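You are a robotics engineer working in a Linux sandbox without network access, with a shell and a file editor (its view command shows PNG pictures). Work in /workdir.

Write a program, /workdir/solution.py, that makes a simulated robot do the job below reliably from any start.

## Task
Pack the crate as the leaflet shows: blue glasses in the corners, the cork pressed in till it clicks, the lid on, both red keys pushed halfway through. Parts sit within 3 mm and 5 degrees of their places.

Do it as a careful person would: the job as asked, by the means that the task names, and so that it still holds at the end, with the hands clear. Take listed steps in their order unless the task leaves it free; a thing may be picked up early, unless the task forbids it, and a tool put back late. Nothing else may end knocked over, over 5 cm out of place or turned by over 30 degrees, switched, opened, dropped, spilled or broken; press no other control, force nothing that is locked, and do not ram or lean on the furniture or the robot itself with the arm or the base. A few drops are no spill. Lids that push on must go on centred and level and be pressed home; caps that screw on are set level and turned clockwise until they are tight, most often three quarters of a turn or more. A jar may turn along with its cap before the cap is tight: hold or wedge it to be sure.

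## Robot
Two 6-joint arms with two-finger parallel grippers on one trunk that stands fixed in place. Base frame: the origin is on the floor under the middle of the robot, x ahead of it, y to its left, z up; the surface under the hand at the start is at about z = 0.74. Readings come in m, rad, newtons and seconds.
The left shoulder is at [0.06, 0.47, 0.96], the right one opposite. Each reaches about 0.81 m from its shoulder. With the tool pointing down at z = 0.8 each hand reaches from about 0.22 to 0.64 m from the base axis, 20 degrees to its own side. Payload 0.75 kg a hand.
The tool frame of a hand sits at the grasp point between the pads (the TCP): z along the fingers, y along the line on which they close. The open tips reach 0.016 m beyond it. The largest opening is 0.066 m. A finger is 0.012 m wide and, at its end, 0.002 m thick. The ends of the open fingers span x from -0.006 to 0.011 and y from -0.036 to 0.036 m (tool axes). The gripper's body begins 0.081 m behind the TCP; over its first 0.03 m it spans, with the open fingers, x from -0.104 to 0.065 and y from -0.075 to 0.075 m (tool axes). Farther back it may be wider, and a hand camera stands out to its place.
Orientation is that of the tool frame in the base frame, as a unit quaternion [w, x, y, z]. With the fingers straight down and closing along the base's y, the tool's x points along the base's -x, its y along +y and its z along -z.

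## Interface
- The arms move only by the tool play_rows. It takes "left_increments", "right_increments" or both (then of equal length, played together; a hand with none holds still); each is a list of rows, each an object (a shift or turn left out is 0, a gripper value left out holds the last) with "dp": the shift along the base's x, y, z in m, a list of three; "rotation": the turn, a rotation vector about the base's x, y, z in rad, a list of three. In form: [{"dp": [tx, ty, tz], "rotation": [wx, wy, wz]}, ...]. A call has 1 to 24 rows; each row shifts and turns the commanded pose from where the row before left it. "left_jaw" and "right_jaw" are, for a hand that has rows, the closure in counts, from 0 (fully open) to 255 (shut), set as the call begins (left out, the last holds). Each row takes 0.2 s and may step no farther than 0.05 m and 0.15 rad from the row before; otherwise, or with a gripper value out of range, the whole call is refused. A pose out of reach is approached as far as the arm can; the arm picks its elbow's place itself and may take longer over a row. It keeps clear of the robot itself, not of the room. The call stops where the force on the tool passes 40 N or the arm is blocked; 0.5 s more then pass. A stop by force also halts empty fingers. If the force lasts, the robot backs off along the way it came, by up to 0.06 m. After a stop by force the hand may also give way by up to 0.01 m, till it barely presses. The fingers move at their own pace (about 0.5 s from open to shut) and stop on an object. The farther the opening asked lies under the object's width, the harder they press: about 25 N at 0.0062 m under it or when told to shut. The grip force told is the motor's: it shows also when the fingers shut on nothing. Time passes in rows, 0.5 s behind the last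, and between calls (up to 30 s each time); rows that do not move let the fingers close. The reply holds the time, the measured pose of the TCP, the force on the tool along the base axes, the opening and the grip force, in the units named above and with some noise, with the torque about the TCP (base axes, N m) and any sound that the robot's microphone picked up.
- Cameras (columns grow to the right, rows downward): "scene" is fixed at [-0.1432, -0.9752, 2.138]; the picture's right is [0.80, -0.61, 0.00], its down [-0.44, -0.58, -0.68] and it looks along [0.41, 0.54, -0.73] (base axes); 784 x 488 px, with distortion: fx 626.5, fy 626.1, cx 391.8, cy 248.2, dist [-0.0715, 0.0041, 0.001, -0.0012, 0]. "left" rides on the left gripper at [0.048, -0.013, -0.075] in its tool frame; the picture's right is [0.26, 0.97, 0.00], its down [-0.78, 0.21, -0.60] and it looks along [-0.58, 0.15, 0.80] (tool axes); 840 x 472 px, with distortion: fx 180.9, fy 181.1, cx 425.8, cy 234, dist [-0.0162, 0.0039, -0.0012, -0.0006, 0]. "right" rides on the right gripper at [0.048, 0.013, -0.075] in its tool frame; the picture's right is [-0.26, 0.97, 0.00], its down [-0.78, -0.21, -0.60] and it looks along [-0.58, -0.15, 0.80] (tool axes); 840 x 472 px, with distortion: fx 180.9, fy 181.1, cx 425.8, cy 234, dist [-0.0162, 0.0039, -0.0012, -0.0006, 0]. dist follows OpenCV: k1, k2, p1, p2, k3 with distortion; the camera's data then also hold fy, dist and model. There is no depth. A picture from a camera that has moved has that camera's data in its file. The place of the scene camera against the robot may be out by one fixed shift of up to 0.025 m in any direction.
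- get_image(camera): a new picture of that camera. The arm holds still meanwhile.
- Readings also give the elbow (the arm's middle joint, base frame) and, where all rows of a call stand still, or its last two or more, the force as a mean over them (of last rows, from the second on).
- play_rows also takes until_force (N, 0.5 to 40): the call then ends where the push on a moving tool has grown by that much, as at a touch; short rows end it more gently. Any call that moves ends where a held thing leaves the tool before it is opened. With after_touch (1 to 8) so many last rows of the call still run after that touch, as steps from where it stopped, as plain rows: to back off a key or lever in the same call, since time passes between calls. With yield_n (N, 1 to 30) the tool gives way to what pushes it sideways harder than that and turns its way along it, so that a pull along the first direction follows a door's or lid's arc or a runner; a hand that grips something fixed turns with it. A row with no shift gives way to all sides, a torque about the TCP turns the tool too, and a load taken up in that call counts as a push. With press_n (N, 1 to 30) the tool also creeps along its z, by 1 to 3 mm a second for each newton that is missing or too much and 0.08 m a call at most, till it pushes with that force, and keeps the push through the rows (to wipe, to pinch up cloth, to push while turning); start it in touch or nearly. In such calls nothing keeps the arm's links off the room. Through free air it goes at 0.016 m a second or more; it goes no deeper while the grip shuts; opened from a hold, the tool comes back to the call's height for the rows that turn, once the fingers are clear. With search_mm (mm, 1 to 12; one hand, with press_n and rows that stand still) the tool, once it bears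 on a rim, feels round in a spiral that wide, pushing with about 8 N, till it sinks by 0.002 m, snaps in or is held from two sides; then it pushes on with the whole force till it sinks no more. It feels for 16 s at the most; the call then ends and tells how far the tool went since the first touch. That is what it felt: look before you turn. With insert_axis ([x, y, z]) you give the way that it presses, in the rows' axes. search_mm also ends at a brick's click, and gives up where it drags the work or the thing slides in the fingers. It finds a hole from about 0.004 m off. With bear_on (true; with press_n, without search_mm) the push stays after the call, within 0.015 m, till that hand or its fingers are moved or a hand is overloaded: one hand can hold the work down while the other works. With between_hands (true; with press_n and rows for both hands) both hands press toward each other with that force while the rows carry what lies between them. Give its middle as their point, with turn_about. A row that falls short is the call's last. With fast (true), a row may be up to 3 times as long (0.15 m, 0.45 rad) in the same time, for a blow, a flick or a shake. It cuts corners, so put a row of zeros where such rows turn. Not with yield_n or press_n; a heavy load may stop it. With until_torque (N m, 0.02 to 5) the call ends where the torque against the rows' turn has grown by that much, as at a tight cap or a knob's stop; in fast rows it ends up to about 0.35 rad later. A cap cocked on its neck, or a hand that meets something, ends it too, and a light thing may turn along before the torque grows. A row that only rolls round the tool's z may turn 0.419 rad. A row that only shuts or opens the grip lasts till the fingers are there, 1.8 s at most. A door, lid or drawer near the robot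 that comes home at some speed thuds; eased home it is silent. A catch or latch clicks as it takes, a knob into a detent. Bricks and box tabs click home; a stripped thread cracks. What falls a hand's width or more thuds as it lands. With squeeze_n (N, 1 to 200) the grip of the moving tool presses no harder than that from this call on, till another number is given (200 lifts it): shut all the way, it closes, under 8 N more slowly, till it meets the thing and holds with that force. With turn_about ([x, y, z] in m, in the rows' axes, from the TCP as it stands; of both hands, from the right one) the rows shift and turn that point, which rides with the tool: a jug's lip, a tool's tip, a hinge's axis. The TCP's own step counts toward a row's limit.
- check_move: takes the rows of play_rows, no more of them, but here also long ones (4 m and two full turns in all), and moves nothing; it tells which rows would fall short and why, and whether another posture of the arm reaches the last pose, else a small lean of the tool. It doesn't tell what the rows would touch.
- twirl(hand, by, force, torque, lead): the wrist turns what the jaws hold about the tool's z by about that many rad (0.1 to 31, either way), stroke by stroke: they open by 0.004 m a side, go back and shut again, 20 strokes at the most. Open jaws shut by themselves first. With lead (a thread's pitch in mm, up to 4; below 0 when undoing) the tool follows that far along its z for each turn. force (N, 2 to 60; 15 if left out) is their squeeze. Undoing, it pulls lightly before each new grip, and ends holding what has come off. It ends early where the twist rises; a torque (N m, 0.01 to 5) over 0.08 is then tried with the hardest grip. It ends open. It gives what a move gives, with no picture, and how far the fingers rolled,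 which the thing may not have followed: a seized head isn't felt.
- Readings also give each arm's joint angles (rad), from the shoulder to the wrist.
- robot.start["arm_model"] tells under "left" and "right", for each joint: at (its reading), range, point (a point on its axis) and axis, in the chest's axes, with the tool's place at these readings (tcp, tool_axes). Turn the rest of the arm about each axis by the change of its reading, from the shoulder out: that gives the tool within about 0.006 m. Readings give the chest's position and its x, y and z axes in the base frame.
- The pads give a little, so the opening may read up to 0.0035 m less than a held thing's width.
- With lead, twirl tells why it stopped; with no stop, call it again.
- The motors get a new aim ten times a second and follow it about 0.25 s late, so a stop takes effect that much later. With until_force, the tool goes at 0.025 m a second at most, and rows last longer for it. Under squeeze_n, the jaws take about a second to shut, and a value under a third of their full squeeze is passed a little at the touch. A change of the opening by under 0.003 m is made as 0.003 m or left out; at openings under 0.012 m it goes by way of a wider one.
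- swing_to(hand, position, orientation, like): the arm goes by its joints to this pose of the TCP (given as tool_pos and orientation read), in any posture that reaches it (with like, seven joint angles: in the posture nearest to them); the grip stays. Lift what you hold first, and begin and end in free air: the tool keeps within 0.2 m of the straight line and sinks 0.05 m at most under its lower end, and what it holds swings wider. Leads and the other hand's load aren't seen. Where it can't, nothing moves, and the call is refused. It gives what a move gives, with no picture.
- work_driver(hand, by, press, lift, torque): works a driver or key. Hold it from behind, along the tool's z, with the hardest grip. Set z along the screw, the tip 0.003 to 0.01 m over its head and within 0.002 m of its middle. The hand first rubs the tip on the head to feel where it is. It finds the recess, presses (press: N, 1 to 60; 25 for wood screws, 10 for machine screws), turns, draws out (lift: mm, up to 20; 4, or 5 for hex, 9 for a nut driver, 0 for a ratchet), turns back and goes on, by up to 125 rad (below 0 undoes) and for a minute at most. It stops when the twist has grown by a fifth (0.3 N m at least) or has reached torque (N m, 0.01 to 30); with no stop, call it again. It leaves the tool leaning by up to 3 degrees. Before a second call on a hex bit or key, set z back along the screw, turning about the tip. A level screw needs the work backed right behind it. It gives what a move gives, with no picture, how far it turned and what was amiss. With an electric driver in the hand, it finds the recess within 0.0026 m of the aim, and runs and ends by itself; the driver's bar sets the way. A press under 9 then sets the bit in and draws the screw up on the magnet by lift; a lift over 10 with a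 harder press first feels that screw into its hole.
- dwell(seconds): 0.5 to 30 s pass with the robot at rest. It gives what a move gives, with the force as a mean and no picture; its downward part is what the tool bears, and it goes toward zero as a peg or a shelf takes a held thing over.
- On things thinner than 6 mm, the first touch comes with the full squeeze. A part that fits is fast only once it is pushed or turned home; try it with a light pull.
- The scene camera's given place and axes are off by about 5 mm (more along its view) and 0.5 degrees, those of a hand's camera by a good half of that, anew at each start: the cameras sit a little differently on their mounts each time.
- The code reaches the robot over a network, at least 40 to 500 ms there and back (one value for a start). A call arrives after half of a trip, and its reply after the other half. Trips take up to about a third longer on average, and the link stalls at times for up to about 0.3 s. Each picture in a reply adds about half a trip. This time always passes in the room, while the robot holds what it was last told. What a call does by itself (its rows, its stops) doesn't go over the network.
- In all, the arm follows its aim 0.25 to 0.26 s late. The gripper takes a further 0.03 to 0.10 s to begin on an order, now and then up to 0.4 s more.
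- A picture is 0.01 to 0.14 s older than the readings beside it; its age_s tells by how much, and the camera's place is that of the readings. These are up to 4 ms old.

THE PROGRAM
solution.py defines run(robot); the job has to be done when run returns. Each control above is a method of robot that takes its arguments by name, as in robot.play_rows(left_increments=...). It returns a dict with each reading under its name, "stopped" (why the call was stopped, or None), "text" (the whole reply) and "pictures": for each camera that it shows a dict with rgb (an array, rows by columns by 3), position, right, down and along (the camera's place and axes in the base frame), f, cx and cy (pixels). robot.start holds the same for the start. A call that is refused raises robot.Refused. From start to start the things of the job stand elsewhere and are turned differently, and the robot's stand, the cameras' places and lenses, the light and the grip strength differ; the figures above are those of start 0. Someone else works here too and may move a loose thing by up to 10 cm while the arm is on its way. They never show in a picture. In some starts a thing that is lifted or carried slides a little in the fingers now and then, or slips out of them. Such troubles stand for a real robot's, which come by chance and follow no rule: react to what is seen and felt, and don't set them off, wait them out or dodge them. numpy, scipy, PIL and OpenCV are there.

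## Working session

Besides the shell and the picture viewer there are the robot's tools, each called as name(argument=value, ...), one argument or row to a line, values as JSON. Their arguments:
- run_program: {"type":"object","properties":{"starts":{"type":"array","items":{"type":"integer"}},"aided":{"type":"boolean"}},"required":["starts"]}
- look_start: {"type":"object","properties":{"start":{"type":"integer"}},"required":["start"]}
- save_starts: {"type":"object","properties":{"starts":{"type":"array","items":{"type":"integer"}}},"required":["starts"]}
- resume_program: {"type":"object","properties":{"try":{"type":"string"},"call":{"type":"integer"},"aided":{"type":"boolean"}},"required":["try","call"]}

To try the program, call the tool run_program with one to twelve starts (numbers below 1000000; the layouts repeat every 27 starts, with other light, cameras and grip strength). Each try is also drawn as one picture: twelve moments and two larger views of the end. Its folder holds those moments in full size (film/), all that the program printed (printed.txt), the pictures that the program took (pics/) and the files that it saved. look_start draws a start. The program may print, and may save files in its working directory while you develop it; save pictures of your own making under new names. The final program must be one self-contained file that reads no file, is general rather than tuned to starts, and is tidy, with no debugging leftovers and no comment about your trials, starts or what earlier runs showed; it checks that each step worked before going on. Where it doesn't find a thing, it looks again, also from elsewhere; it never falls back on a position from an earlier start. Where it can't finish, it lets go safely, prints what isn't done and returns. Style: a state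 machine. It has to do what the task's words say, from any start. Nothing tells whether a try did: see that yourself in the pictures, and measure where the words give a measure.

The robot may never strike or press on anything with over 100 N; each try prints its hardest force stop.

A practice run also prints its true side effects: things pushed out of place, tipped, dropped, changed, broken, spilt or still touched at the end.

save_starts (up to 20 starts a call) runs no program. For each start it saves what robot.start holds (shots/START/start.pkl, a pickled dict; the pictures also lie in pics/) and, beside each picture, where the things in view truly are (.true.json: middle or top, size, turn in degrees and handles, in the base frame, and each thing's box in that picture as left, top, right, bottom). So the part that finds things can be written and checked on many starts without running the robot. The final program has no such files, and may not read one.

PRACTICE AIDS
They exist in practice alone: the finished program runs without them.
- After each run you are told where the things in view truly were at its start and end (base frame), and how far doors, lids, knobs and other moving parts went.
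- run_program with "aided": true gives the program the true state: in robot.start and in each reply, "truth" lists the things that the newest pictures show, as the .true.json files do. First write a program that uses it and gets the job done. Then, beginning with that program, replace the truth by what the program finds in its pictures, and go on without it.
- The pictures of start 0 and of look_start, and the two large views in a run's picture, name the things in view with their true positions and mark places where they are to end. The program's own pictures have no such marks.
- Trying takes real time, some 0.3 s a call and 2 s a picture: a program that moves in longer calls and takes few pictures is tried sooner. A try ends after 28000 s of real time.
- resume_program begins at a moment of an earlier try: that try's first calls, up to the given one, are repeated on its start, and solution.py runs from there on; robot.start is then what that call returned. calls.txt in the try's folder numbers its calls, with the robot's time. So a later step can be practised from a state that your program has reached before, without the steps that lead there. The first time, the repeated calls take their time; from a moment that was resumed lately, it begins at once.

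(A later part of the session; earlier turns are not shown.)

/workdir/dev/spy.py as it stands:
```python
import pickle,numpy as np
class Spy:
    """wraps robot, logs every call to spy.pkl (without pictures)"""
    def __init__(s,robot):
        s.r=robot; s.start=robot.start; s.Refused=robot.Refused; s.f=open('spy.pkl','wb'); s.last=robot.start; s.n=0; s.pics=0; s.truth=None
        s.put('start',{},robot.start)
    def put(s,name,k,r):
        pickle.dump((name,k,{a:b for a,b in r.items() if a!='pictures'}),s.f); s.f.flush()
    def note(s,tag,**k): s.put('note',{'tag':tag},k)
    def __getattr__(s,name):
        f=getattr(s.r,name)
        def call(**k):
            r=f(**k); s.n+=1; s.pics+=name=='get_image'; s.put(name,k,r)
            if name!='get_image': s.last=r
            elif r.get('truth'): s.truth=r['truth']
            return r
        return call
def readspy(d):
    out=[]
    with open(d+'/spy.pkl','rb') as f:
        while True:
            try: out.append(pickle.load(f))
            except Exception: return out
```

```bash
cd /workdir && cat src/i_scout.py
```

```text
# ---------------------------------------------------------------- finding things

OUTLOOKS = ((0.6, 0.38), (0.33, 0.34), (0.33, 0.06), (0.55, 0.05))
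RACKED = [(kind, frame((x * MM, 0, BOARD * MM))) for kind, x in zip([Kinds.slots_up] * 2 + [Kinds.slots_down] * 2, RACK_SLOTS)]


def note(*words):
    print(*words)


def levelled(pose):
    return flat(*pose[:2, 3], TABLE, yaw_of(pose))


def settled(pose):
    """The pose turned so that the axis which is most nearly plumb is plumb."""
    axis = pose[:3, abs(pose[2, :3]).argmax()]
    return stepped(pose, np.r_[0, 0, 0, np.arccos(min(abs(axis[2]), 1)) * unit(np.cross(axis * axis[2], EZ))])


def nearest_alike(kind, pose, like):
    """Of the poses that fill a place, the one turned most nearly like another."""
    angle = yaw_of(inverse(pose) @ like)
    return pose @ flat(0, 0, 0, angle - wrap(angle, kind.period) if kind.period else angle)


class Scout:
    """Calibrates the arms, finds the things and keeps their poses up to date."""

    def __init__(self, pilot):
        self.pilot, self.arms, self.world = pilot, pilot.arms, pilot.world
        self.calibration = None

    def look_over(self, arm, turned=0.0):
        """Views of an arm's half of the table."""
        return [view for x, y in OUTLOOKS for view in self.pilot.look_at(arm, (x, y * arm.side, TABLE), 0.28, turned * arm.side)]

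    def look_round(self, arm, point):
        """Views of the table round a point."""
        if size((point - arm.shoulder)[:2]) > 0.72:
            return []
        target = np.array([*point[:2], TABLE]) + 0.05 * about_z(arm.heading(point))[:, 0]
        return [view for turned in (-30 * DEG, 30 * DEG) for view in self.pilot.look_at(arm, target, 0.28, turned)]

    # -- calibration

    def survey(self, turned):
        """Measures both arms' errors against the crate, and enters the crate, the rack and the leaflet. Gives the views."""
        self.world.things, self.calibration, views = [], Calibration(self.arms), []
        for arm in self.arms:
            own = self.look_over(arm, turned)
            measure_mount(arm, own)
            own = [arm.place_view(view, view.joints, view.opening) for view in own]
            matches = self.world.candidates(Kinds.crate, Chart(own), own, 3, (), rough=True)
            note("crate", arm.hand, np.array([m.support * 100 for m in matches]))
            if not matches or matches[0].support < 0.6:
                raise Trouble("the crate is not in sight")
            pose, view = matches[0].pose, matches[0].view
            if not self.calibration.landmarks:
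                self.calibration.landmarks.append(nearest_alike(Kinds.crate, levelled(pose), np.eye(4)))
            self.sight(view, nearest_alike(Kinds.crate, pose, self.calibration.landmarks[0]), 0.3)
            tour = self.tour(arm, ((35, -30, 0), (35, 60, 20), (-35, 30, 0), (-35, -70, -20)))
            if len(tour) < 2:
                raise Trouble("the crate has been moved")
            views += own + tour
        if not (self.tour(self.arms[0], ((0, 0, 0),)) or self.tour(self.arms[0], ((20, 30, 0),))):
            raise Trouble("the crate has been moved")
        views = [view.arm.place_view(view, view.joints, view.opening) for view in views]
        self.world.add(Kinds.crate, self.calibration.landmarks[0])
        rack = self.world.add(Kinds.rack, flat(0, 0))
        for kind, slot in RACKED:
            self.world.add(kind, slot, rack)
        if not self.refind(rack, views):
            raise Trouble("the rack is not in sight")
        self.find_leaflet(views)
        return views

    def sight(self, view, pose, doubt):
        """Adds a view of the crate near a pose to the calibration, if it shows there."""
        seen, root, fit = self.calibration.locate(view, CRATE, pose, doubt * np.r_[[5 * MM] * 3, [1.5 * DEG] * 3])
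        note("sight", round(fit.support, 2), fit.x[:3] / MM, fit.x[3:] / DEG)
        if fit.support > 0.64:
            self.calibration.add(view, seen, root)
        return fit.support > 0.64

    def tour(self, arm, angles):
        """Sights the crate from several sides; gives the views that showed it."""
        views = []
        for angle in angles:
            pose = self.calibration.landmarks[-1]
            views += [view for view in self.pilot.look_at(arm, pose[:3, 3] + 0.04 * EZ, 0.22, *np.array(angle) * DEG) if self.sight(view, pose, 1.0)]
        return views

    def recalibrate(self, crate):
        """Refines the arms' errors with the empty crate at a new place."""
        self.calibration.landmarks.append(crate.pose)
        for arm in self.arms:
            self.tour(arm, ((0, 0, 0), (30, 50, 0)))
        crate.put(self.calibration.landmarks[-1])

    # -- searching

    def find_leaflet(self, views):
        spread = np.array([25 * MM, 35 * MM, 1 * MM, 0.2 * DEG, 1 * DEG, 4 * DEG])
        x, y = self.world.one(Kinds.crate).pose[:2, 3]
        matches = [self.world.match(Kinds.leaflet, flat(x + 0.2, y + aside), views, spread, self.world.things, 6) for aside in (-0.1, 0, 0.07, 0.14, 0.21)]
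        match = max(matches, key=merit)
        note("leaflet", round(match.support, 2), match.pose[:3, 3] / MM)
        if match.support > 0.5:
            self.world.add(Kinds.leaflet, match.pose)

    def find_tray(self):
        """Enters the tray, if the glasses stand in two rows of four."""
        points = np.array([thing.middle[:2] for thing in self.world.all(Kinds.blue, Kinds.orange)], np.float32)
        if len(points) > 5:
            middle, sides, angle = cv2.minAreaRect(points)
            if size(np.sort(sides) - (0.066, 0.198)) < 0.02:
                self.world.add(Kinds.tray, flat(*middle, yaw=(angle + 90 * (sides[0] > sides[1])) * DEG))

    def refind(self, thing, views):
        """Searches the views for the crate or the rack, with what sits in it."""
        group, kind = self.world.whole(thing)
        others = [other for other in self.world.apart_from(thing) if other.parent is not thing]
        level = 16 if thing.kind is Kinds.rack else LID_TOP if group[-1].kind is Kinds.lid else WALL_TOP
        matches = self.world.candidates(kind, Chart(views, TABLE + level * MM), views, 3, others)
        note("refind", kind.name, np.array([m.support * 100 for m in matches[:5]]), matches and matches[0].pose[:3, 3] / MM)
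        if matches and matches[0].support > 0.56:
            thing.put(nearest_alike(kind, levelled(matches[0].pose), thing.pose))
            return True
        return False

    def find(self, kind, count, chart, views, hints):
        """Enters up to so many new things of a kind that show in the views."""
        for match in self.world.candidates(kind, chart, views, count + 3, self.world.things, hints):
            middle = apply(match.pose, kind.shape.middle)
            known = [thing for thing in self.world.things if thing.kind not in (Kinds.rack, Kinds.tray)]
            if (count and match.support > kind.proof[0] and match.tint > max(kind.proof[1], 0.3 if match.support > 0.6 else 0.55)
                    and all(thing.shape.distance(apply(inverse(thing.pose), [middle]))[0] > 3 * MM for thing in known)):
                self.world.add(kind, match.pose).put(match.pose, self.world.under(middle))
                count -= 1
                note("found", kind.name, round(match.support, 2), round(match.tint, 2), middle / MM, round(tilt_of(match.pose) / DEG))

    def take_stock(self, views):
        """Checks the things near the views; forgets those that have gone, and finds the crate and the rack anew."""
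        loose = [thing for thing in self.world.things if not (thing.place or thing.parent in self.arms or thing.parent and thing.kind.tight)]
        near = [thing for thing in loose if thing.kind.tint and any(size(thing.middle - view.pose[:3, 3]) < 0.36 for view in views)]
        gone = [thing for thing in near if not self.track(thing, views, 1.5)]
        self.world.things = [thing for thing in self.world.things if thing not in gone or thing.kind in (Kinds.crate, Kinds.rack)]
        for thing in self.world.all(Kinds.crate, Kinds.rack):
            if thing in gone:
                self.refind(thing, views)

    def find_missing(self, places, views):
        """Looks for a thing for each place that has none yet."""
        chart, crate, rack = Chart(views), self.world.one(Kinds.crate), self.world.one(Kinds.rack)
        for kind, count in self.world.missing(places).items():
            hints = [crate.pose @ places[0].pose] * (places[0].kind is kind) + [rack.pose @ slot for other, slot in RACKED if other is kind]
            self.find(kind, count, chart, views, hints)
        if not self.world.all(Kinds.tray):
            self.find_tray()

    # -- measuring

    def track(self, thing, views, doubt=1.0):
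        """Brings a thing's pose up to date; tells whether it is still there."""
        thing = thing.parent if thing.parent and thing.kind.tight else thing
        group, kind = self.world.whole(thing)
        spread = doubt * np.array([3.5 * MM, 3.5 * MM, 1.5 * MM, kind.wobble / 2, kind.wobble / 2, 2 * DEG if kind.period else 0.1 * DEG])
        poses = [thing.pose]
        if kind is Kinds.key or thing.kind is Kinds.key:
            poses = [thing.pose @ frame(rotation=about_y(k * np.pi / 2)) for k in range(4)]
            poses = [max(poses, key=lambda pose: pose[2] @ rest[2]) for rest in kind.rests[:1 if thing.parent and thing.parent.kind is Kinds.crate else 2]]
        matches = [self.world.match(kind, pose, views, spread, self.world.apart_from(*group)) for pose in poses]
        match = max(matches, key=merit)
        step = difference(match.pose, thing.pose)
        note("  track", kind.name, *[round(m.support, 2) for m in matches], "tint", round(match.tint, 2), match.count, step[:3] / MM, step[3:] / DEG)
        if match.support < (0.56 if kind.shape.radius > 0.1 else 0.42) or match.tint < (0.2 if match.support > 0.55 else 0.45):
            return False
        lies_flat = thing.kind is Kinds.key and size(difference(settled(match.pose), match.pose)[3:]) < 5 * DEG
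        thing.put(settled(match.pose) if lies_flat else match.pose, thing.parent)
        return True

    def compare(self, thing, views, pivot, spread):
        """Fits a thing and the crate at once. Gives the crate's pose as the first view has it, or None if the thing does not show."""
        crate = self.world.one(Kinds.crate)
        group, whole = self.world.whole(crate, thing)
        loose = [other for other in self.world.apart_from(thing, *group) if other.parent is crate]
        centre, pose = frame(crate.middle), thing.pose
        shift = np.array([2 * MM, 2 * MM, 1.5 * MM, 0.4 * DEG, 0.4 * DEG, 0.7 * DEG])
        hiding, about = [in_view(view, loose) for view in views], inverse(centre) @ crate.pose

        def poses(x):
            return pivot @ nudge(x[:6]) @ inverse(pivot) @ pose, centre @ nudge(x[6:12]) @ about

        def scene(x):
            mine, its = poses(x)
            parts = []
            for k, view in enumerate(views):
                back = inverse(centre @ nudge(x[12:] * k) @ inverse(centre) @ view.pose)
                a, b = (thing.shape, back @ mine), (whole.shape, back @ its)
                parts += [(view, *a, [b] + hiding[k]), (view, *b, [a] + hiding[k])]
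            return parts

        start = np.zeros(18)
        first = scene(start)
        mine = [(view, shape, seen @ inverse(pose) @ pivot, inverse(pivot) @ pose, others) for view, shape, seen, others in first[::2]]
        its = [(view, shape, seen @ inverse(about), about, others) for view, shape, seen, others in first[1::2]]
        starts = [np.r_[a, b, np.zeros(6)] for a, b in zip(hunt(mine, spread, thing.kind.tint, 300)[[0, 6]], hunt(its, shift, None, 200)[[0, 4]])]
        spreads = np.r_[1.5 * spread, 1.5 * shift, shift]
        fit = max((Fit(scene, spreads, x).refine((3, 2)) for x in starts + [start]), key=lambda fit: sum(fit.supports)).refine((2,))
        counts = np.array([trace.count for trace in fit.traces]).reshape(-1, 2) + 1e-6
        supports = (np.reshape(fit.supports, (-1, 2)) * counts).sum(0) / counts.sum(0)
        note("  compare", *["%d/%d" % (100 * s, t.count) for s, t in zip(fit.supports, fit.traces)], *(fit.x.reshape(3, 6) / np.repeat([MM, DEG], 3)))
        if supports[1] < 0.52:
            raise Trouble("the crate is not where it was")
        if supports[0] < 0.5:
            return None
        found, seen = poses(fit.x)
        crate.put(levelled(seen))
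        thing.put(found if thing.parent in self.arms else crate.pose @ inverse(seen) @ found, thing.parent)
        return seen
```

```bash
cd /workdir && cat src/j_job.py
```

```text
# ---------------------------------------------------------------- the job

WORK_SPOT = flat(0.31, 0.0)  # both hands reach all of the crate here
PATIENCE = 6  # troubles in a row before giving up
U = np.repeat([MM, DEG], 3)


class Job:
    """The state machine. Each state is a method that returns the next one."""

    def __init__(self, robot):
        self.robot, self.arms = robot, [Arm(robot, hand) for hand in HANDS]
        self.world = World()
        self.pilot, self.planner = Pilot(self.arms, self.world), Planner(self.arms, self.world)
        self.scout = Scout(self.pilot)
        self.todo, self.undone, self.way = places_in_crate(), [], []
        self.plan = self.crate = self.tool = self.retreat = None
        self.troubles = self.redone = self.moves = 0  # since a place was last filled
        self.watched, self.inspections = False, 3
        self.settling = {arm: np.zeros(3) for arm in self.arms}  # how far, in the tool's axes, a glass ends from where it is aimed

    def run(self, state=None):
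        state = state or self.wake
        for _ in range(800):
            try:
                state = state()
            except (Trouble, self.robot.Refused) as trouble:
                note("trouble:", trouble)
                self.troubles += 1
                state = self.recover if self.crate else self.survey
                if self.troubles >= PATIENCE:
                    state = self.give_up if self.troubles < PATIENCE + 3 else None
            if state is None:
                break
        for place in self.undone + self.todo:
            note(f"not done: the {place.kind.name} is not in its place")

    # -- states: finding things

    def wake(self):
        for arm in self.arms:
            arm.swing(arm.solve(self.pilot.home(arm)))
        return self.survey

    def survey(self):
        views = self.scout.survey(self.troubles * (-1) ** self.troubles * 12 * DEG)
        self.scout.find_missing(self.todo, views)
        self.crate, self.troubles = self.world.one(Kinds.crate), 0
        return self.choose

    def recover(self):
        """Frees the hands of what is not safely held, and lifts them."""
        for arm in self.arms:
            load, working = self.world.load(arm), self.plan and arm is self.plan.arm
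            if load and load.kind in (Kinds.crate, Kinds.rack):
                load.put(levelled(load.pose))
            elif load and not arm.grips(load.grasp.width):
                self.world.things.remove(load)
            if working and not self.world.load(arm):
                arm.jaws(max(arm.opening, release_opening(self.plan.grasp)))
            elif working and self.retreat is not None:
                arm.line(self.retreat, 0.006, free=False)
            self.pilot.rise(arm)
        self.retreat = None
        return self.search

    def search(self):
        """Looks again with the free hands: first where the trouble was, then over the whole table."""
        views = []
        for arm in self.arms:
            if not self.world.load(arm):
                arm.jaws(FULL_OPENING)
                if self.plan and self.troubles % 3 == 1:
                    views += self.scout.look_round(arm, self.plan.thing.middle)
                else:
                    views += self.scout.look_over(arm, (self.troubles - 2) * (-1) ** self.troubles * 12 * DEG)
        if views:
            self.scout.take_stock(views)
            self.scout.find_missing(self.todo, views)
        return self.choose

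    # -- states: deciding

    def choose(self):
        if not self.todo:
            return self.finish
        if self.todo[0].kind is Kinds.lid and self.inspections:
            return self.inspect
        if self.moves > 2 * PATIENCE:
            return self.give_up
        self.plan, self.moves = None, self.moves + 1
        self.plan = self.plan_room() or self.plan_packing()
        if self.plan.thing.parent in self.arms:
            return self.carry if self.plan.place else self.put_down
        return self.approach

    def in_the_way(self, way, pose, shape):
        """Whether a thing at a pose would meet the crate on its way over some stops, or lie too near it at the last."""
        stops = [self.crate.pose, *way]
        poses = [stepped(a, difference(b, a) * share) for a, b in zip(stops, way) for share in (0.2, 0.4, 0.6, 0.8, 1)]
        near = [gap(CRATE, crate, shape, pose, 0.03) for crate in stops[:1] + poses]
        return near[-1] < 0.025 or min(near) < min(0.012, near[0] - 3 * MM)

    def plan_room(self):
        """The next step in bringing the crate to the work spot, if it is not there and can be drawn there."""
        self.way, here = [], self.crate.pose
        plan = size(difference(WORK_SPOT, here)[:2]) > 0.025 and self.planner.plan(self.crate, [(WORK_SPOT, 0)])
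        if not plan:
            return None
        others = [thing for thing in self.world.apart_from(self.crate) if thing.parent not in (self.crate, *self.arms)]
        ways = [[WORK_SPOT]] + [[flat(x, here[1, 3] * share), WORK_SPOT] for x, share in ((0.37, 1), (0.32, 1), (0.32, 0.5), (here[0, 3], 0))]
        blocked = [([thing for thing in others if self.in_the_way(way, thing.pose, thing.shape)], way) for way in ways]
        things, self.way = min(blocked, key=lambda entry: sum(thing.shape.radius for thing in entry[0]))
        shifts = (self.plan_shift(thing) for thing in things if thing.shape.radius < 0.05)
        return next(filter(None, shifts), plan)

    def plan_place(self, thing, place):
        return self.planner.plan(thing, [(pose, 0) for pose in alike(place.kind, self.crate.pose @ place.pose)], place)

    def cost_from(self, thing, pose, planning):
        """The cost of a plan if a thing lay at a pose."""
        local, parent = thing.local, thing.parent
        thing.put(pose)
        plan = planning()
        thing.local, thing.parent = local, parent
        return plan.cost if plan else 20

    def free_spots(self, thing):
        """Poses at the best few spots that are free for a thing, each with a cost."""
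        spots = []
        for x, y in product((0.27, 0.33, 0.39), (0.2, 0.26, 0.32, 0.38, -0.2, -0.26, -0.32)):
            room = min(other.shape.distance(apply(inverse(other.pose), [(x, y, TABLE + 3 * MM)]))[0] for other in self.world.apart_from(thing))
            if room > thing.shape.radius + 0.02 and not self.in_the_way(self.way, flat(x, y) @ thing.kind.rests[0], thing.shape):
                spots.append((0.1 / room + 4 * size(thing.middle[:2] - (x, y)) + 10 * abs(abs(y) - 0.23), x, y))
        yaws = np.arange(0, thing.kind.period + 1e-6 * (not thing.kind.period), 30 * DEG)
        return [(flat(x, y, yaw=yaw), cost) for cost, x, y in sorted(spots)[:4] for yaw in yaws]

    def plan_shift(self, thing, place=None):
        """A plan to put a thing at a free spot: upright and handy for a place if that can be done, else handy for that."""
        def goals(rest, landings, planning):
            costs = [(spot, cost + (self.cost_from(thing, spot @ rest, planning) if place else 0)) for spot, cost in spots]
            return [(pose @ landing, cost) for spot, cost in costs for pose in alike(thing.kind, spot) for landing in landings]

        def set_upright():
            return self.planner.plan(thing, standing, rough=True)

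        spots, (upright, *lying) = self.free_spots(thing), thing.kind.rests
        on_side = bool(lying) and abs(thing.pose[2, 2]) < 0.7
        toppling = [resting(thing.shape, angle * DEG * EY) for angle in (20, -20, 160, -160)]
        standing = goals(upright, toppling if on_side else [upright], lambda: self.plan_place(thing, place))
        return set_upright() or on_side and self.planner.plan(thing, goals(lying[0], lying, set_upright), rough=True)

    def plan_draw(self, rack):
        """A plan to draw the rack a little nearer, the way that leaves it most room."""
        arm = min(self.arms, key=lambda arm: size(rack.middle - arm.shoulder))
        others = [other for other in self.world.apart_from(rack) if other.parent is not rack]
        goals = []
        for aside in np.arange(-40, 41, 20) * DEG:
            goal = shifted(rack.pose, -0.022 / np.cos(aside) * about_z(arm.heading(rack.middle) + aside)[:, 0])
            room = min(gap(RACK, goal, other.shape, other.pose, 0.01) for other in others)
            goals.append((goal, aside**2 + 100 * (0.01 - room)))
        return self.planner.plan(rack, goals)

    def plan_packing(self):
        """A plan that fills the next place, or brings a thing for it within reach."""
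        place = self.todo[0]
        seat = self.crate.pose @ place.pose
        things = [thing for thing in self.world.all(place.kind) if not thing.place]
        things.sort(key=lambda thing: size(thing.middle - seat[:3, 3]) * (thing.parent not in self.arms))
        loads = [thing for thing in self.world.things if thing.parent in self.arms]
        if not things:
            raise Trouble(f"no {place.kind.name} is in sight")
        for thing in [load for load in loads if load in things] if loads else things:
            plan = self.plan_place(thing, place)
            if plan:
                return plan
        thing = (loads or things)[0]
        racked = thing.kind.tight and thing.parent in self.world.all(Kinds.rack)
        plan = self.plan_draw(thing.parent) if racked else self.plan_shift(thing, place if thing in things else None)
        if not plan:
            raise Trouble(f"the {thing.kind.name} is out of reach")
        return plan

    # -- states: taking and moving

    def approach(self):
        """Comes down over the thing, and looks at it twice on the way."""
        arm, thing, grasp = self.plan.arm, self.plan.thing, self.plan.grasp
        tool, views = thing.pose @ grasp.pose, []
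        note("take", thing.kind.name, arm.hand, round(self.plan.cost, 1), thing.middle / MM, "lean", round(np.arccos(-tool[2, 2]) / DEG), "stretch", round(arm.stretch(tool), 3), "to", self.plan.goal[:3, 3] / MM)
        self.pilot.park(self.pilot.other(arm))
        self.pilot.travel(arm, tool)
        arm.jaws(grasp.opening)
        for doubt in (1.0, 0.6):
            if views:
                arm.line(shifted(tool, 0.03 * upward(tool)))
            views.append(self.pilot.look(arm))
            if not self.scout.track(thing, views, doubt):
                raise Trouble(f"the {thing.kind.name} is not where it was")
            tool = thing.pose @ grasp.pose
            if np.isinf(self.planner.pick(arm, thing, grasp)):
                return self.choose
        return self.grip

    def grip(self):
        arm, thing, grasp = self.plan.arm, self.plan.thing, self.plan.grasp
        tool, packed = thing.pose @ grasp.pose, thing.parent is self.crate
        arm.line(shifted(tool, 6 * MM * upward(tool)), 0.008)
        arm.creep(tool, PAD, 1.5 * MM)
        miss = difference(inverse(arm.pose) @ tool @ frame(PAD), frame(PAD))
        arm.jaws(0)
        note("  shut", miss / U, "opening", round(arm.opening / MM, 1))
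        if not arm.grips(grasp.width):
            self.planner.shunned.append((arm, tool))
            self.world.things = self.world.apart_from(thing if thing.kind.tight else None)
            arm.jaws(grasp.opening)
            raise Trouble(f"the fingers missed the {thing.kind.name}")
        thing.local = frame(PAD) @ nudge(miss * (1, 0, 1, 0, 1, 0)) @ frame(-PAD) @ grasp.held
        thing.parent, thing.grasp, arm.heard = arm, grasp, ""
        if thing.kind in (Kinds.crate, Kinds.rack):
            return self.drag
        if packed and self.plan.place:
            arm.line(shifted(arm.pose, self.entry), 0.006, free=False)
        arm.line(shifted(arm.pose, 0.025 * EZ), 0.008)
        return self.carry if self.plan.place else self.put_down

    def let_go(self):
        arm = self.plan.arm
        arm.jaws(release_opening(self.plan.grasp))
        self.retreat = None
        arm.line(shifted(arm.pose, 0.03 * upward(arm.pose)), 0.008)

    def drag(self):
        """Slides the crate or the rack over the table."""
        arm, thing = self.plan.arm, self.plan.thing
        for stop in self.way if thing is self.crate else [self.plan.goal]:
            arm.line(shifted(stop @ inverse(thing.local), 1 * MM * EZ), 0.008, free=False)
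        thing.put(levelled(thing.pose))
        self.let_go()
        if not self.scout.track(thing, self.pilot.look_at(arm, thing.middle, 0.24), 4):
            raise Trouble(f"the {thing.kind.name} is not where it was put")
        thing.put(levelled(thing.pose))
        if thing is self.crate and len(self.scout.calibration.landmarks) < 2:
            self.scout.recalibrate(thing)
            if self.world.missing(self.todo):
                return self.search
        return self.choose

    def put_down(self):
        arm, thing, goal = self.plan.arm, self.plan.thing, self.plan.goal
        tool = goal @ inverse(thing.local)
        self.pilot.park(self.pilot.other(arm))
        self.pilot.travel(arm, tool)
        arm.line(shifted(tool, 0.01 * EZ))
        arm.creep(tool, thing.local[:3, 3], 4 * MM)
        note("  down", difference(goal, thing.pose) / U, arm.opening / MM, arm.force)
        thing.put(settled(goal))
        self.let_go()
        if not self.scout.track(thing, [self.pilot.look(arm)], 1.5):
            raise Trouble(f"the {thing.kind.name} is not where it was put")
        return self.choose

    # -- states: packing

    @property
    def entry(self):
        return self.crate.pose[:3, :3] @ self.plan.place.entry

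    def seat(self, crate):
        """Where the part in hand is to end, with the crate at a pose."""
        pose, kind = self.plan.place.pose, self.plan.place.kind
        if kind is Kinds.cork:
            pose = flat(*self.world.one(Kinds.flask).local[:2, 3], pose[2, 3])
        return nearest_alike(kind, crate @ pose, self.plan.goal)

    def both_views(self):
        return [self.pilot.look(arm) for arm in [self.plan.arm] + [self.pilot.other(self.plan.arm)] * self.watched]

    def measure_hold(self, doubt):
        """Looks how the part sits in the fingers, and works out the tool's pose at which it will be seated."""
        arm, thing = self.plan.arm, self.plan.thing
        if not arm.grips(thing.grasp.width):
            raise Trouble(f"the {thing.kind.name} has slipped from the fingers")
        spread, views = np.array([2.5 * MM, 0.5 * MM, 2.5 * MM, 1 * DEG, 3 * DEG, 1 * DEG]), self.both_views()
        for factor in (doubt, 2.5):
            crate = self.scout.compare(thing, views, arm.pose @ frame(PAD), factor * spread)
            if crate is not None:
                self.tool = self.seat(crate) @ inverse(thing.local)
                return
        raise Trouble(f"the {thing.kind.name} does not show in the fingers")

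    def to_go(self):
        """How far the part in hand still is from its seat, along its way in."""
        return difference(self.plan.thing.pose, self.tool @ self.plan.thing.local)[:3] @ unit(self.entry)

    def carry(self):
        """Brings the part over its place, and the other hand's camera to where it can watch."""
        arm, thing, watcher = self.plan.arm, self.plan.thing, self.pilot.other(self.plan.arm)
        tool = self.seat(self.crate.pose) @ inverse(thing.local)
        hover = shifted(tool, self.entry + 9 * MM * EZ)
        self.pilot.park(watcher)
        self.pilot.travel(arm, shifted(hover, 0.012 * EZ))
        self.watched = thing.shape is not GLASS and self.pilot.post(watcher, thing, [hover, tool, arm.pose])
        note("  watcher", self.watched, watcher.pose[:3, 3] / MM, watcher.pose[:3, 2])
        self.measure_hold(1.0)
        return self.lower if thing.shape is GLASS else self.enter

    def enter(self):
        """Lines the part up at the brink of its place and starts it in; tries anew if it catches."""
        arm, thing, entry = self.plan.arm, self.plan.thing, self.entry
        upright, depth = entry[2] > size(entry) / 2, min(9 * MM, 0.7 * size(entry)) + 4 * MM * (thing.kind is Kinds.key)
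        for _ in range(4):
            arm.line(shifted(self.tool, entry + 9 * MM * EZ), 0.012)
            self.measure_hold(0.5)
            brink = shifted(self.tool, entry + 2.5 * MM * EZ * upright)
            arm.creep(brink, thing.local[:3, 3], lever=0.01 + thing.shape.radius * bool(thing.kind.period))
            note("  brink", difference(thing.pose, brink @ thing.local) / U, arm.force)
            self.retreat, before = shifted(arm.pose, 4 * MM * unit(entry)), thing.local
            if upright:
                arm.creep(shifted(self.tool, entry - depth * EZ), thing.local[:3, 3], 3 * MM, 0)
            else:
                arm.line(shifted(arm.pose, (size(entry) - depth - self.to_go()) * unit(entry)), 0.003, free=False)
            if thing.kind.period:
                self.measure_hold(0.7)
            note("  probe", difference(thing.pose, shifted(self.tool, entry - depth * unit(entry)) @ thing.local) / U, arm.force)
            if self.to_go() < size(entry) - depth + 4 * MM and size(difference(thing.local, before)[3:]) < (1.5 if upright else 6) * DEG:
                return self.press if thing.kind is Kinds.cork else self.push if thing.kind.period else self.lower
            arm.line(self.retreat, 0.006, free=False)
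            arm.line(shifted(self.tool, entry + 0.03 * EZ))
        raise Trouble(f"the {thing.kind.name} does not go in")

    def push(self):
        """Slides a guided part home."""
        arm, thing = self.plan.arm, self.plan.thing
        arm.line(shifted(self.tool, -1 * MM * EZ), 0.005, free=False)
        for _ in range(4 * (thing.kind is Kinds.key)):
            self.measure_hold(0.7)
            note("  pushed", difference(thing.pose, self.tool @ thing.local) / U, arm.force)
            if abs(self.to_go()) < 1.3 * MM:
                break
            arm.line(shifted(arm.pose, -self.to_go() * unit(self.entry)), 0.003, free=False)
        return self.release

    def lower(self):
        """Stands a loose part in the middle of its cell."""
        arm, thing = self.plan.arm, self.plan.thing
        if thing.shape is GLASS:
            arm.line(shifted(self.tool, self.entry + 0.035 * EZ))
        arm.line(shifted(self.tool, 9 * MM * EZ), 0.008)
        self.measure_hold(0.6)
        allowance = self.tool[:3, :3] @ self.settling[arm] * (1, 1, 0) * (thing.shape is GLASS)
        arm.creep(shifted(self.tool, -0.3 * MM * EZ - allowance), thing.local[:3, 3], 0.7 * MM, 0)
        return self.release

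    def press(self):
        """Presses the cork, harder each time, till it is heard to snap in; it is then one with the flask."""
        arm, cork, flask = self.plan.arm, self.plan.thing, self.world.one(Kinds.flask)
        for force in (9, 14, 20, 27, 0):
            if any(sound in arm.heard for sound in ("snap", "click")):
                break
            if not force:
                raise Trouble("the cork does not click")
            arm.press(force, cork.local[:3, 3])
            note("  pressed", force, difference(cork.pose, self.tool @ cork.local) / U, arm.force, arm.heard)
        self.world.things = self.world.apart_from(cork, flask)
        self.todo[0] = flask.place._replace(kind=Kinds.corked)
        corked = self.world.add(Kinds.corked, cork.local @ frame((0, 0, -CORK_SEAT * MM)), arm)
        self.plan = self.plan._replace(thing=corked, place=self.todo[0])
        return self.release

    def release(self):
        thing, seat = self.plan.thing, self.seat(self.crate.pose)
        note("  seated", difference(thing.pose, self.tool @ thing.local) / U, self.plan.arm.force, round(self.plan.arm.opening / MM, 1))
        thing.put(seat if thing.kind.tight else frame((*thing.pose[:2, 3], seat[2, 3]), seat[:3, :3]), self.crate)
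        thing.place = self.todo.pop(0)
        self.let_go()
        return self.check

    def verify(self, thing, views, tolerance):
        """Measures a packed thing; its place is opened again if it is not there, or not true enough."""
        place, tight = thing.place, thing.kind.tight
        spread = np.array([0.6 * MM] * 2 + [1.2 * MM] + [0.3 * DEG] * 3 if tight else [1.5 * MM] * 2 + [0.8 * MM] + [1 * DEG] * 3)
        shows = any(self.scout.compare(thing, views, frame(thing.middle), factor * spread) is not None for factor in (1, 3))
        seat = nearest_alike(thing.kind, place.pose, thing.local)
        miss = difference(thing.local @ frame(thing.shape.middle), seat @ frame(thing.shape.middle))
        note("  check", thing.kind.name, shows, miss / U)
        if shows and size(miss[:2]) < (3 * MM if tight else tolerance) and abs(miss[2]) < 3 * MM and size(miss[3:]) < 4 * DEG:
            thing.local = seat if tight else thing.local
            return True
        thing.place = None
        self.todo.insert(0, place)
        if not shows:
            self.world.things.remove(thing)
            raise Trouble(f"the {thing.kind.name} does not show in its place")
        return False

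    def check(self):
        arm, thing, place = self.plan.arm, self.plan.thing, self.plan.place
        good = self.verify(thing, self.both_views(), min(2.1 + 0.3 * self.redone, 2.9) * MM)
        if thing.shape is GLASS:
            miss = thing.middle - apply(self.crate.pose @ place.pose, GLASS.middle)
            self.settling[arm] += 0.4 * self.tool[:3, :3].T @ (miss * (1, 1, 0)).clip(-2.5 * MM, 2.5 * MM)
        if good:
            self.troubles = self.redone = self.moves = 0
            self.planner.shunned = []
        else:
            self.redone += 1
        return self.choose

    def inspect(self):
        """Looks over the flask and the glasses once more before the lid hides them."""
        views = [view for arm in self.arms[::-1] for view in self.pilot.look_at(arm, self.crate.middle, 0.2)]
        results = [self.verify(thing, views, 3 * MM) for thing in self.world.all(Kinds.corked, Kinds.blue, Kinds.orange) if thing.place]
        self.inspections = 0 if all(results) else self.inspections - 1
        return self.choose

    # -- states: ending

    def give_up(self):
        """Puts down what is in the hands."""
        self.undone, self.todo = self.undone + self.todo, []
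        self.recover()
        for load in filter(None, map(self.world.load, self.arms)):
            self.plan = self.plan_shift(load)
            if self.plan:
                return self.put_down
        return self.finish

    def finish(self):
        for arm in self.arms:
            self.pilot.park(arm)
        return None


def run(robot):
    Job(robot).run()
```

```bash
cd /workdir/dev && cat q6.py x3.py rp.py lib.py | head -220
```

```text
from lib import *
import sys
np.set_printoptions(precision=1,suppress=True,linewidth=200)
for run in sys.argv[1:]:
    L=readspy('/workdir/runs/'+run)
    for i,(n,k,r) in enumerate(L):
        if r.get('stopped'):
            h='left' if 'left_increments' in k else 'right'
            print(run,i,r['stopped'][:150], r.get('heard'))
            for j in range(i-3,i+3):
                n2,k2,r2=L[j]
                if n2!='get_image': print('    ',j,n2,len(k2.get(h+'_increments',[])),k2.get(h+'_jaw'),'t %.1f'%r2['time'],np.array(r2[h+'_tool_pos'])*1e3,'w %.1f'%(r2[h+'_grip_width']*1e3),'F',r2[h+'_finger_force'],r2[h+'_force'],r2.get('heard'), 'dz',np.cumsum([x['dp'][2]*1e3 for x in k2.get(h+'_increments',[])]) if j==i else '')
                else: print('    ',j,n2)
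import sys,time,pickle,traceback,os,re; sys.path.insert(0,'/workdir/dev')
from spy import Spy
np.set_printoptions(precision=1,suppress=True,linewidth=200,formatter={'float':lambda x:'%.1f'%x})
def _save(job,state,path):
    names={id(v):k for k,v in globals().items() if isinstance(v,(Shape,type))}; names.update({id(v):'Kinds.'+k for k,v in vars(Kinds).items() if isinstance(v,Kind)})
    class P(pickle.Pickler):
        def persistent_id(s,o):
            if o is job.robot: return 'robot'
            if isinstance(o,np.ndarray) and o.size>200000: return 'none'
            if getattr(o,'__name__','')=='note' and callable(o): return 'none'
            if isinstance(o,(Shape,type,Kind)) and id(o) in names: return names[id(o)]
    with open(path,'wb') as f: P(f).dump((job,state))
def _load(path,robot):
    class U(pickle.Unpickler):
        def persistent_load(s,k): return robot if k=='robot' else None if k=='none' else eval(k)
    return U(open(path,'rb')).load()
def run(robot):
    robot=Spy(robot); log=open('log.txt','w'); state=None
    def note(*w): print('%4d %3d %4.0f'%(robot.n,robot.pics,robot.last['time']),*w,file=log,flush=True)
    if robot.start.get('time',robot.start['pictures'] and 1)>0.5:
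        start=re.search(r'start(\d+)',os.getcwd()).group(1)
        path=[l.strip() for l in open('/workdir/dev/resume.txt') if f'start{start}/' in l][-1]
        job,state=_load(path,robot); robot.n=int(os.path.basename(path).split('_')[0]); robot.last={'time':0}
    else:
        job=Job(robot)
        exec(open('/workdir/dev/mode.py').read())
    globals()['note']=note; os.makedirs('ck',exist_ok=True)
    def wrap_state(name):
        f=getattr(Job,name)
        def g(self):
            _save(self,name,'ck/%d_%s.pkl'%(robot.n,name)); r=f(self)
            if name in('check','put_down') and robot.truth:
                thing=self.plan.thing; T=robot.truth; c=[t for t in T if 'plywood crate' in t['name']]
                t=min((t for t in T if t['name']!='plywood crate'),key=lambda t:size(t['centre']-thing.middle))
                if c and name=='check':
                    C=nearest_alike(Kinds.crate,flat(*c[0]['centre'][:2],yaw=(c[0]['yaw']+90)*DEG),self.crate.pose)
                    note('  TRUE',t['name'],apply(inverse(C),t['centre'])/MM,'yaw',wrap(t['yaw']-c[0]['yaw'],180),'tilt',t['tilt'],'crate',difference(self.crate.pose,C)[[0,1,5]]/(MM,MM,DEG))
                else: note('  TRUE',t['name'],np.array(t['centre'])/MM,t['yaw'],t['tilt'])
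            return r
        g.__name__=name; setattr(Job,name,g)
    for name in('choose','carry','enter','check','put_down','recover','search','inspect','finish'): wrap_state(name)
    follow=Arm.follow
    def f2(self,path,free=True):
        follow(self,path,free)
        if self.short>.009: note('  short',self.hand,round(self.short/MM),free,self.pose[:3,3]/MM)
    Arm.follow=f2
    try: job.run(state and getattr(job,state))
    except Exception: note(traceback.format_exc())
    note('END cpu',time.process_time())
"""replay: job,robot=resume('013_start5',283,'check')"""
from lib import *
from pics import picpath
_src=open('/workdir/dev/x3.py').read(); exec(_src[_src.index('def _save'):_src.index('def run(')],globals())
class Replay:
    class Refused(Exception): pass
    def __init__(s,d,n):
        s.d=d; s.L=readspy(d); s.first=int(open(d+'/log.txt').read(4)) if 0 else 0; s.n=n; s.truth=None
        s.off=len(open(d+'/calls.txt').read().strip().split('\n'))-(len(s.L)-1)
        s.start={**s.L[0][2],'pictures':{h:s.pic(f'{d}/pics/000_{h}') for h in HANDS if os.path.exists(f'{d}/pics/000_{h}.png')}}
    def pic(s,p):
        d=json.load(open(p+'.json')); d['rgb']=cv2.imread(p+'.png')[:,:,::-1].copy(); return d
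    def __getattr__(s,name):
        if name.startswith('_'): raise AttributeError(name)
        def call(**k):
            s.n+=1; i=s.n-s.off
            if i>=len(s.L): raise StopIteration('end of record')
            nm,kk,r=s.L[i]
            if nm!=name: raise StopIteration(f'diverged at {s.n}: {name} vs {nm}')
            if name=='get_image':
                s.pics=sum(x[0]=='get_image' for x in s.L[:i+1]); r={**r,'pictures':{k['camera']:s.pic(picpath(s.d,s.pics)[:-4])}}; s.truth=r.get('truth')
            return r
        return call
def resume(run,n,state):
    d='/workdir/runs/'+run; robot=Replay(d,n); job,st=_load(f'{d}/ck/{n}_{state}.pkl',robot); globals()['note']=lambda *w:print(robot.n,*w); return job,robot
def cks(run,state): return sorted(int(os.path.basename(p).split('_')[0]) for p in glob.glob(f'/workdir/runs/{run}/ck/*_{state}.pkl'))
import glob
for _f in sorted(glob.glob('/workdir/src/*.py')): exec(compile(open(_f).read(),_f,'exec'),globals())
import pickle,json,os,time
from util import zoom,save,lastrun
from sheet import sheet
def loadview(path):
    path=path[:-4] if path.endswith('.png') else path
    d=json.load(open(path+'.json')); d['rgb']=cv2.imread(path+'.png')[:,:,::-1].copy(); return View(d)
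def overlay(view,parts,s=3,crop=None,gamma=.7,pad=20,maxw=None):
    pts=[]
    for shape,seen,*o in parts:
        t=Trace(view,shape,seen,o[0] if o else (),spacing=3)
        if t.count: pts.append(view.project(apply(seen,t.points)))
    P=np.concatenate(pts) if pts else np.array([[420.,230]])
    if crop is None:
        a=np.maximum(P.min(0)-pad,0).astype(int); b=np.minimum(P.max(0)+pad,view.limits+1).astype(int); crop=(*a,*b)
    if maxw: s=min(maxw/(crop[2]-crop[0]),maxw*.75/(crop[3]-crop[1]))
    im=zoom((view.colour.clip(0,1)*255),*crop,s,gamma,0)
    for k,p in enumerate(pts):
        for q in p: cv2.circle(im,tuple(np.round(((q-crop[:2]+.5)*s-.5)*16).astype(int)),14,[(255,0,255),(0,255,255),(0,255,0),(255,255,0),(255,255,255)][k%5],-1,cv2.LINE_AA,4)
    return im
def grid(name,ims,cols,labels=None): sheet([np.ascontiguousarray(i[:,:,::-1]) for i in ims],cols,f'/workdir/v/{name}.png',1.0,labels)
def fitdims(build,D,items,free=None,reaches=(4,3,2,2),mk=lambda a:Shape(*a),psp=None):
    """items: list of [view,seen]; refines seen and dims jointly"""
    D=dict(D); free=free or list(D); psp=np.r_[[.005]*3,[3*DEG]*3] if psp is None else psp
    for reach in reaches:
        S=mk(build(**D)); Sd=[mk(build(**{**D,k:D[k]+.05})) for k in free]
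        H=np.eye(len(free))/3.**2; g=np.zeros(len(free)); sup=[]
        for it in items:
            v,seen=it[:2]; oth=it[2] if len(it)>2 else ()
            f=Fit(lambda x:[(v,S,seen@nudge(x),oth)],psp).refine((reach,)); seen=it[1]=seen@nudge(f.x); sup.append(f.support)
            t=Trace(v,S,seen,oth,spacing=3)
            if t.count<5: continue
            t.search(seen,reach); gap,w=t.pull(np.zeros(t.count),max(.7,reach/2.5)); eye=inverse(seen)[:3,3]
            Jp=np.array([t.offsets(seen@nudge(e*1e-5))/1e-5 for e in np.eye(6)]).T
            Jd=[]
            for s in Sd:
                E=s.outline(eye); P=E[t.index,0]+t.share[:,None]*(E[t.index,1]-E[t.index,0])
                Jd.append(((v.project(apply(seen,P))-t.origin)*t.normal).sum(1)/.05)
            J=np.c_[Jp,np.array(Jd).T]; A=J.T@(J*w[:,None]); b=J.T@(w*gap); A[:6,:6]+=np.diag(1/psp**2)
            K=A[6:,:6]@np.linalg.inv(A[:6,:6]); H+=A[6:,6:]-K@A[:6,6:]; g+=b[6:]-K@b[:6]
        d=np.linalg.solve(H,g)
        for k,e in zip(free,d): D[k]=round(float(D[k]+e),2)
        print(reach,round(np.mean(sup),3),{k:D[k] for k in free})
    print('sd',dict(zip(free,np.sqrt(np.diag(np.linalg.inv(H))).round(2).tolist())))
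    return D
from spy import readspy
np.set_printoptions(precision=2,suppress=True,linewidth=170)
class FakeRobot:
    def __init__(s,start,d='/workdir/runs/008_start6'): s.start={**start,'pictures':{h:{**json.load(open(f'{d}/pics/000_{h}.json')),'rgb':np.full((472,840,3),99,np.uint8)} for h in HANDS}}
def loadrun(d):
    """-> arms, shots [(tag,note,hand,joints,opening,png)], truth"""
    L=readspy(d); arms={h:Arm(FakeRobot(L[0][2]),h) for h in HANDS}; shots=[]; tag=None; note={}; n=0; truth={}
    pics=[p for p in sorted(glob.glob(d+'/pics/*.png'),key=lambda p:int(os.path.basename(p).split('_')[0])) if not os.path.basename(p).startswith('000')]
    for name,k,r in L:
        for t in r.get('truth',[]): truth.setdefault((t['name'],tuple(t['centre'])),t)
        if name=='note':
            if k['tag']!='acc': tag,note=k['tag'],r
        elif name=='get_image':
            a=arms[k['camera']]; shots.append((tag,note,a.hand,a.joints,a.opening,pics[n])); n+=1
        elif name!='start':
            for a in arms.values():
                if a.hand+'_tool_pos' in r: a._read(r)
    return arms,shots,list(truth.values())
def shotview(arms,s): return arms[s[2]].place_view(loadview(s[5]),s[3],s[4])
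```

```bash
cd /workdir && grep -h -B3 -A1 "left the tool\|held thing" runs/01[3-7]*/log.txt | cut -c1-200 | head -90; ls runs/017_start51 runs/017_start51/film | head -40
```

```text
 426 111  844   track blue glass 0.74 tint 0.73 100 [-0.4 0.9 -0.9] [0.3 0.5 -0.0]
 428 112  847   track blue glass 0.75 tint 0.74 245 [-0.0 0.3 -0.1] [0.3 0.2 -0.0]
 432 112  854   shut [-0.6 0.4 -0.7 0.1 -0.5 -0.1] opening 40.3
 433 112  857 trouble: the right arm was stopped: stopped in row 7 (right hand): the held thing left the tool; the commanded pose is now the measured one
 442 114  872   track lid 0.8 tint 0.96 271 [0.9 0.8 -0.3] [0.2 -0.0 0.1]
--
 418 111 1060   track orange glass 0.7 tint 0.64 100 [0.4 1.6 1.3] [0.5 0.8 -0.0]
 420 112 1064   track orange glass 0.68 tint 0.68 246 [-0.0 0.1 -0.3] [0.0 0.0 0.0]
 423 112 1071   shut [0.1 0.8 1.2 -0.0 -0.0 0.2] opening 40.6
 425 112 1075 trouble: the right arm was stopped: stopped in row 4 (right hand): the held thing left the tool; the commanded pose is now the measured one
 440 116 1116   track crate 0.71 tint 0.96 52 [1.0 -5.9 -0.8] [-0.2 -0.2 -0.8]
--
 585 144 1478   track orange glass 0.66 tint 0.57 122 [-0.5 0.9 1.2] [-0.3 0.7 -0.0]
 587 145 1482   track orange glass 0.65 tint 0.61 289 [-0.0 0.6 -1.2] [0.1 0.2 -0.0]
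 591 145 1491   shut [-0.7 -0.2 0.8 -0.1 -0.4 0.2] opening 40.2
 592 145 1494 trouble: the right arm was stopped: stopped in row 7 (right hand): the held thing left the tool; the commanded pose is now the measured one
 615 153 1551   track crate 0.73 tint 0.91 1138 [1.2 0.3 -0.3] [0.2 0.0 -0.1]
--
 718 171 1789   track blue glass 0.66 tint 0.51 119 [-1.5 -1.0 0.5] [0.8 0.4 0.0]
 720 172 1792   track blue glass 0.67 tint 0.53 273 [-0.0 -0.1 0.3] [-0.1 -0.1 -0.0]
 725 172 1804   shut [-0.1 0.1 0.7 0.3 0.0 -0.1] opening 39.4
 726 172 1807 trouble: the right arm was stopped: stopped in row 11 (right hand): the held thing left the tool; the commanded pose is now the measured one
 742 176 1852   track crate 0.72 tint 0.85 891 [0.1 -0.3 -0.8] [-0.0 0.2 0.0]
--
 168  48  456   track rack 0.82 tint 0.95 572 [-0.7 -0.2 -0.0] [0.0 0.2 -0.1]
 170  49  458   track rack 0.81 tint 0.93 1286 [0.1 0.3 0.2] [-0.1 -0.1 -0.0]
 174  49  466   shut [-0.3 1.1 1.1 -0.2 0.0 0.2] opening 1.8
 178  49  476 trouble: the left arm was stopped: stopped in row 17 (left hand): the held thing left the tool; the commanded pose is now the measured one
 184  51  494   track crate 0.0 tint 0.0 0 [0.0 0.0 0.0] [0.0 0.0 0.0]
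--
 391  98  937   track blue glass 0.71 tint 0.68 100 [-0.8 -0.0 -0.7] [0.5 0.8 -0.0]
 393  99  940   track blue glass 0.68 tint 0.73 247 [-0.1 0.0 -0.4] [0.0 0.2 0.0]
 397  99  948   shut [0.7 0.6 0.3 0.0 0.0 0.2] opening 40.3
 399  99  953 trouble: the right arm was stopped: stopped in row 7 (right hand): the held thing left the tool; the commanded pose is now the measured one
 407 101  966   track crate 0.83 tint 0.98 96 [-1.3 2.3 0.1] [0.3 -0.5 -0.2]
--
 410 102  976   track blue glass 0.67 tint 0.68 100 [-0.3 -0.1 -1.4] [1.2 0.5 -0.0]
 412 103  978   track blue glass 0.69 tint 0.74 247 [0.0 0.1 -0.4] [0.3 -0.0 0.0]
 416 103  986   shut [0.4 0.8 0.1 -0.3 0.1 0.1] opening 40.1
 418 103  990 trouble: the right arm was stopped: stopped in row 7 (right hand): the held thing left the tool; the commanded pose is now the measured one
 440 111 1040   track crate 0.76 tint 0.84 1455 [0.3 -1.9 -0.4] [-0.4 0.4 0.2]
runs/017_start51:
calls.txt
ck
film
film.png
log.txt
pics
printed.txt
solution.py
spy.pkl

runs/017_start51/film:
00_0s.png
01_46s.png
02_72s.png
03_214s.png
04_266s.png
05_375s.png
06_470s.png
07_649s.png
08_802s.png
09_1108s.png
10_1297s.png
11_1461s.png
```

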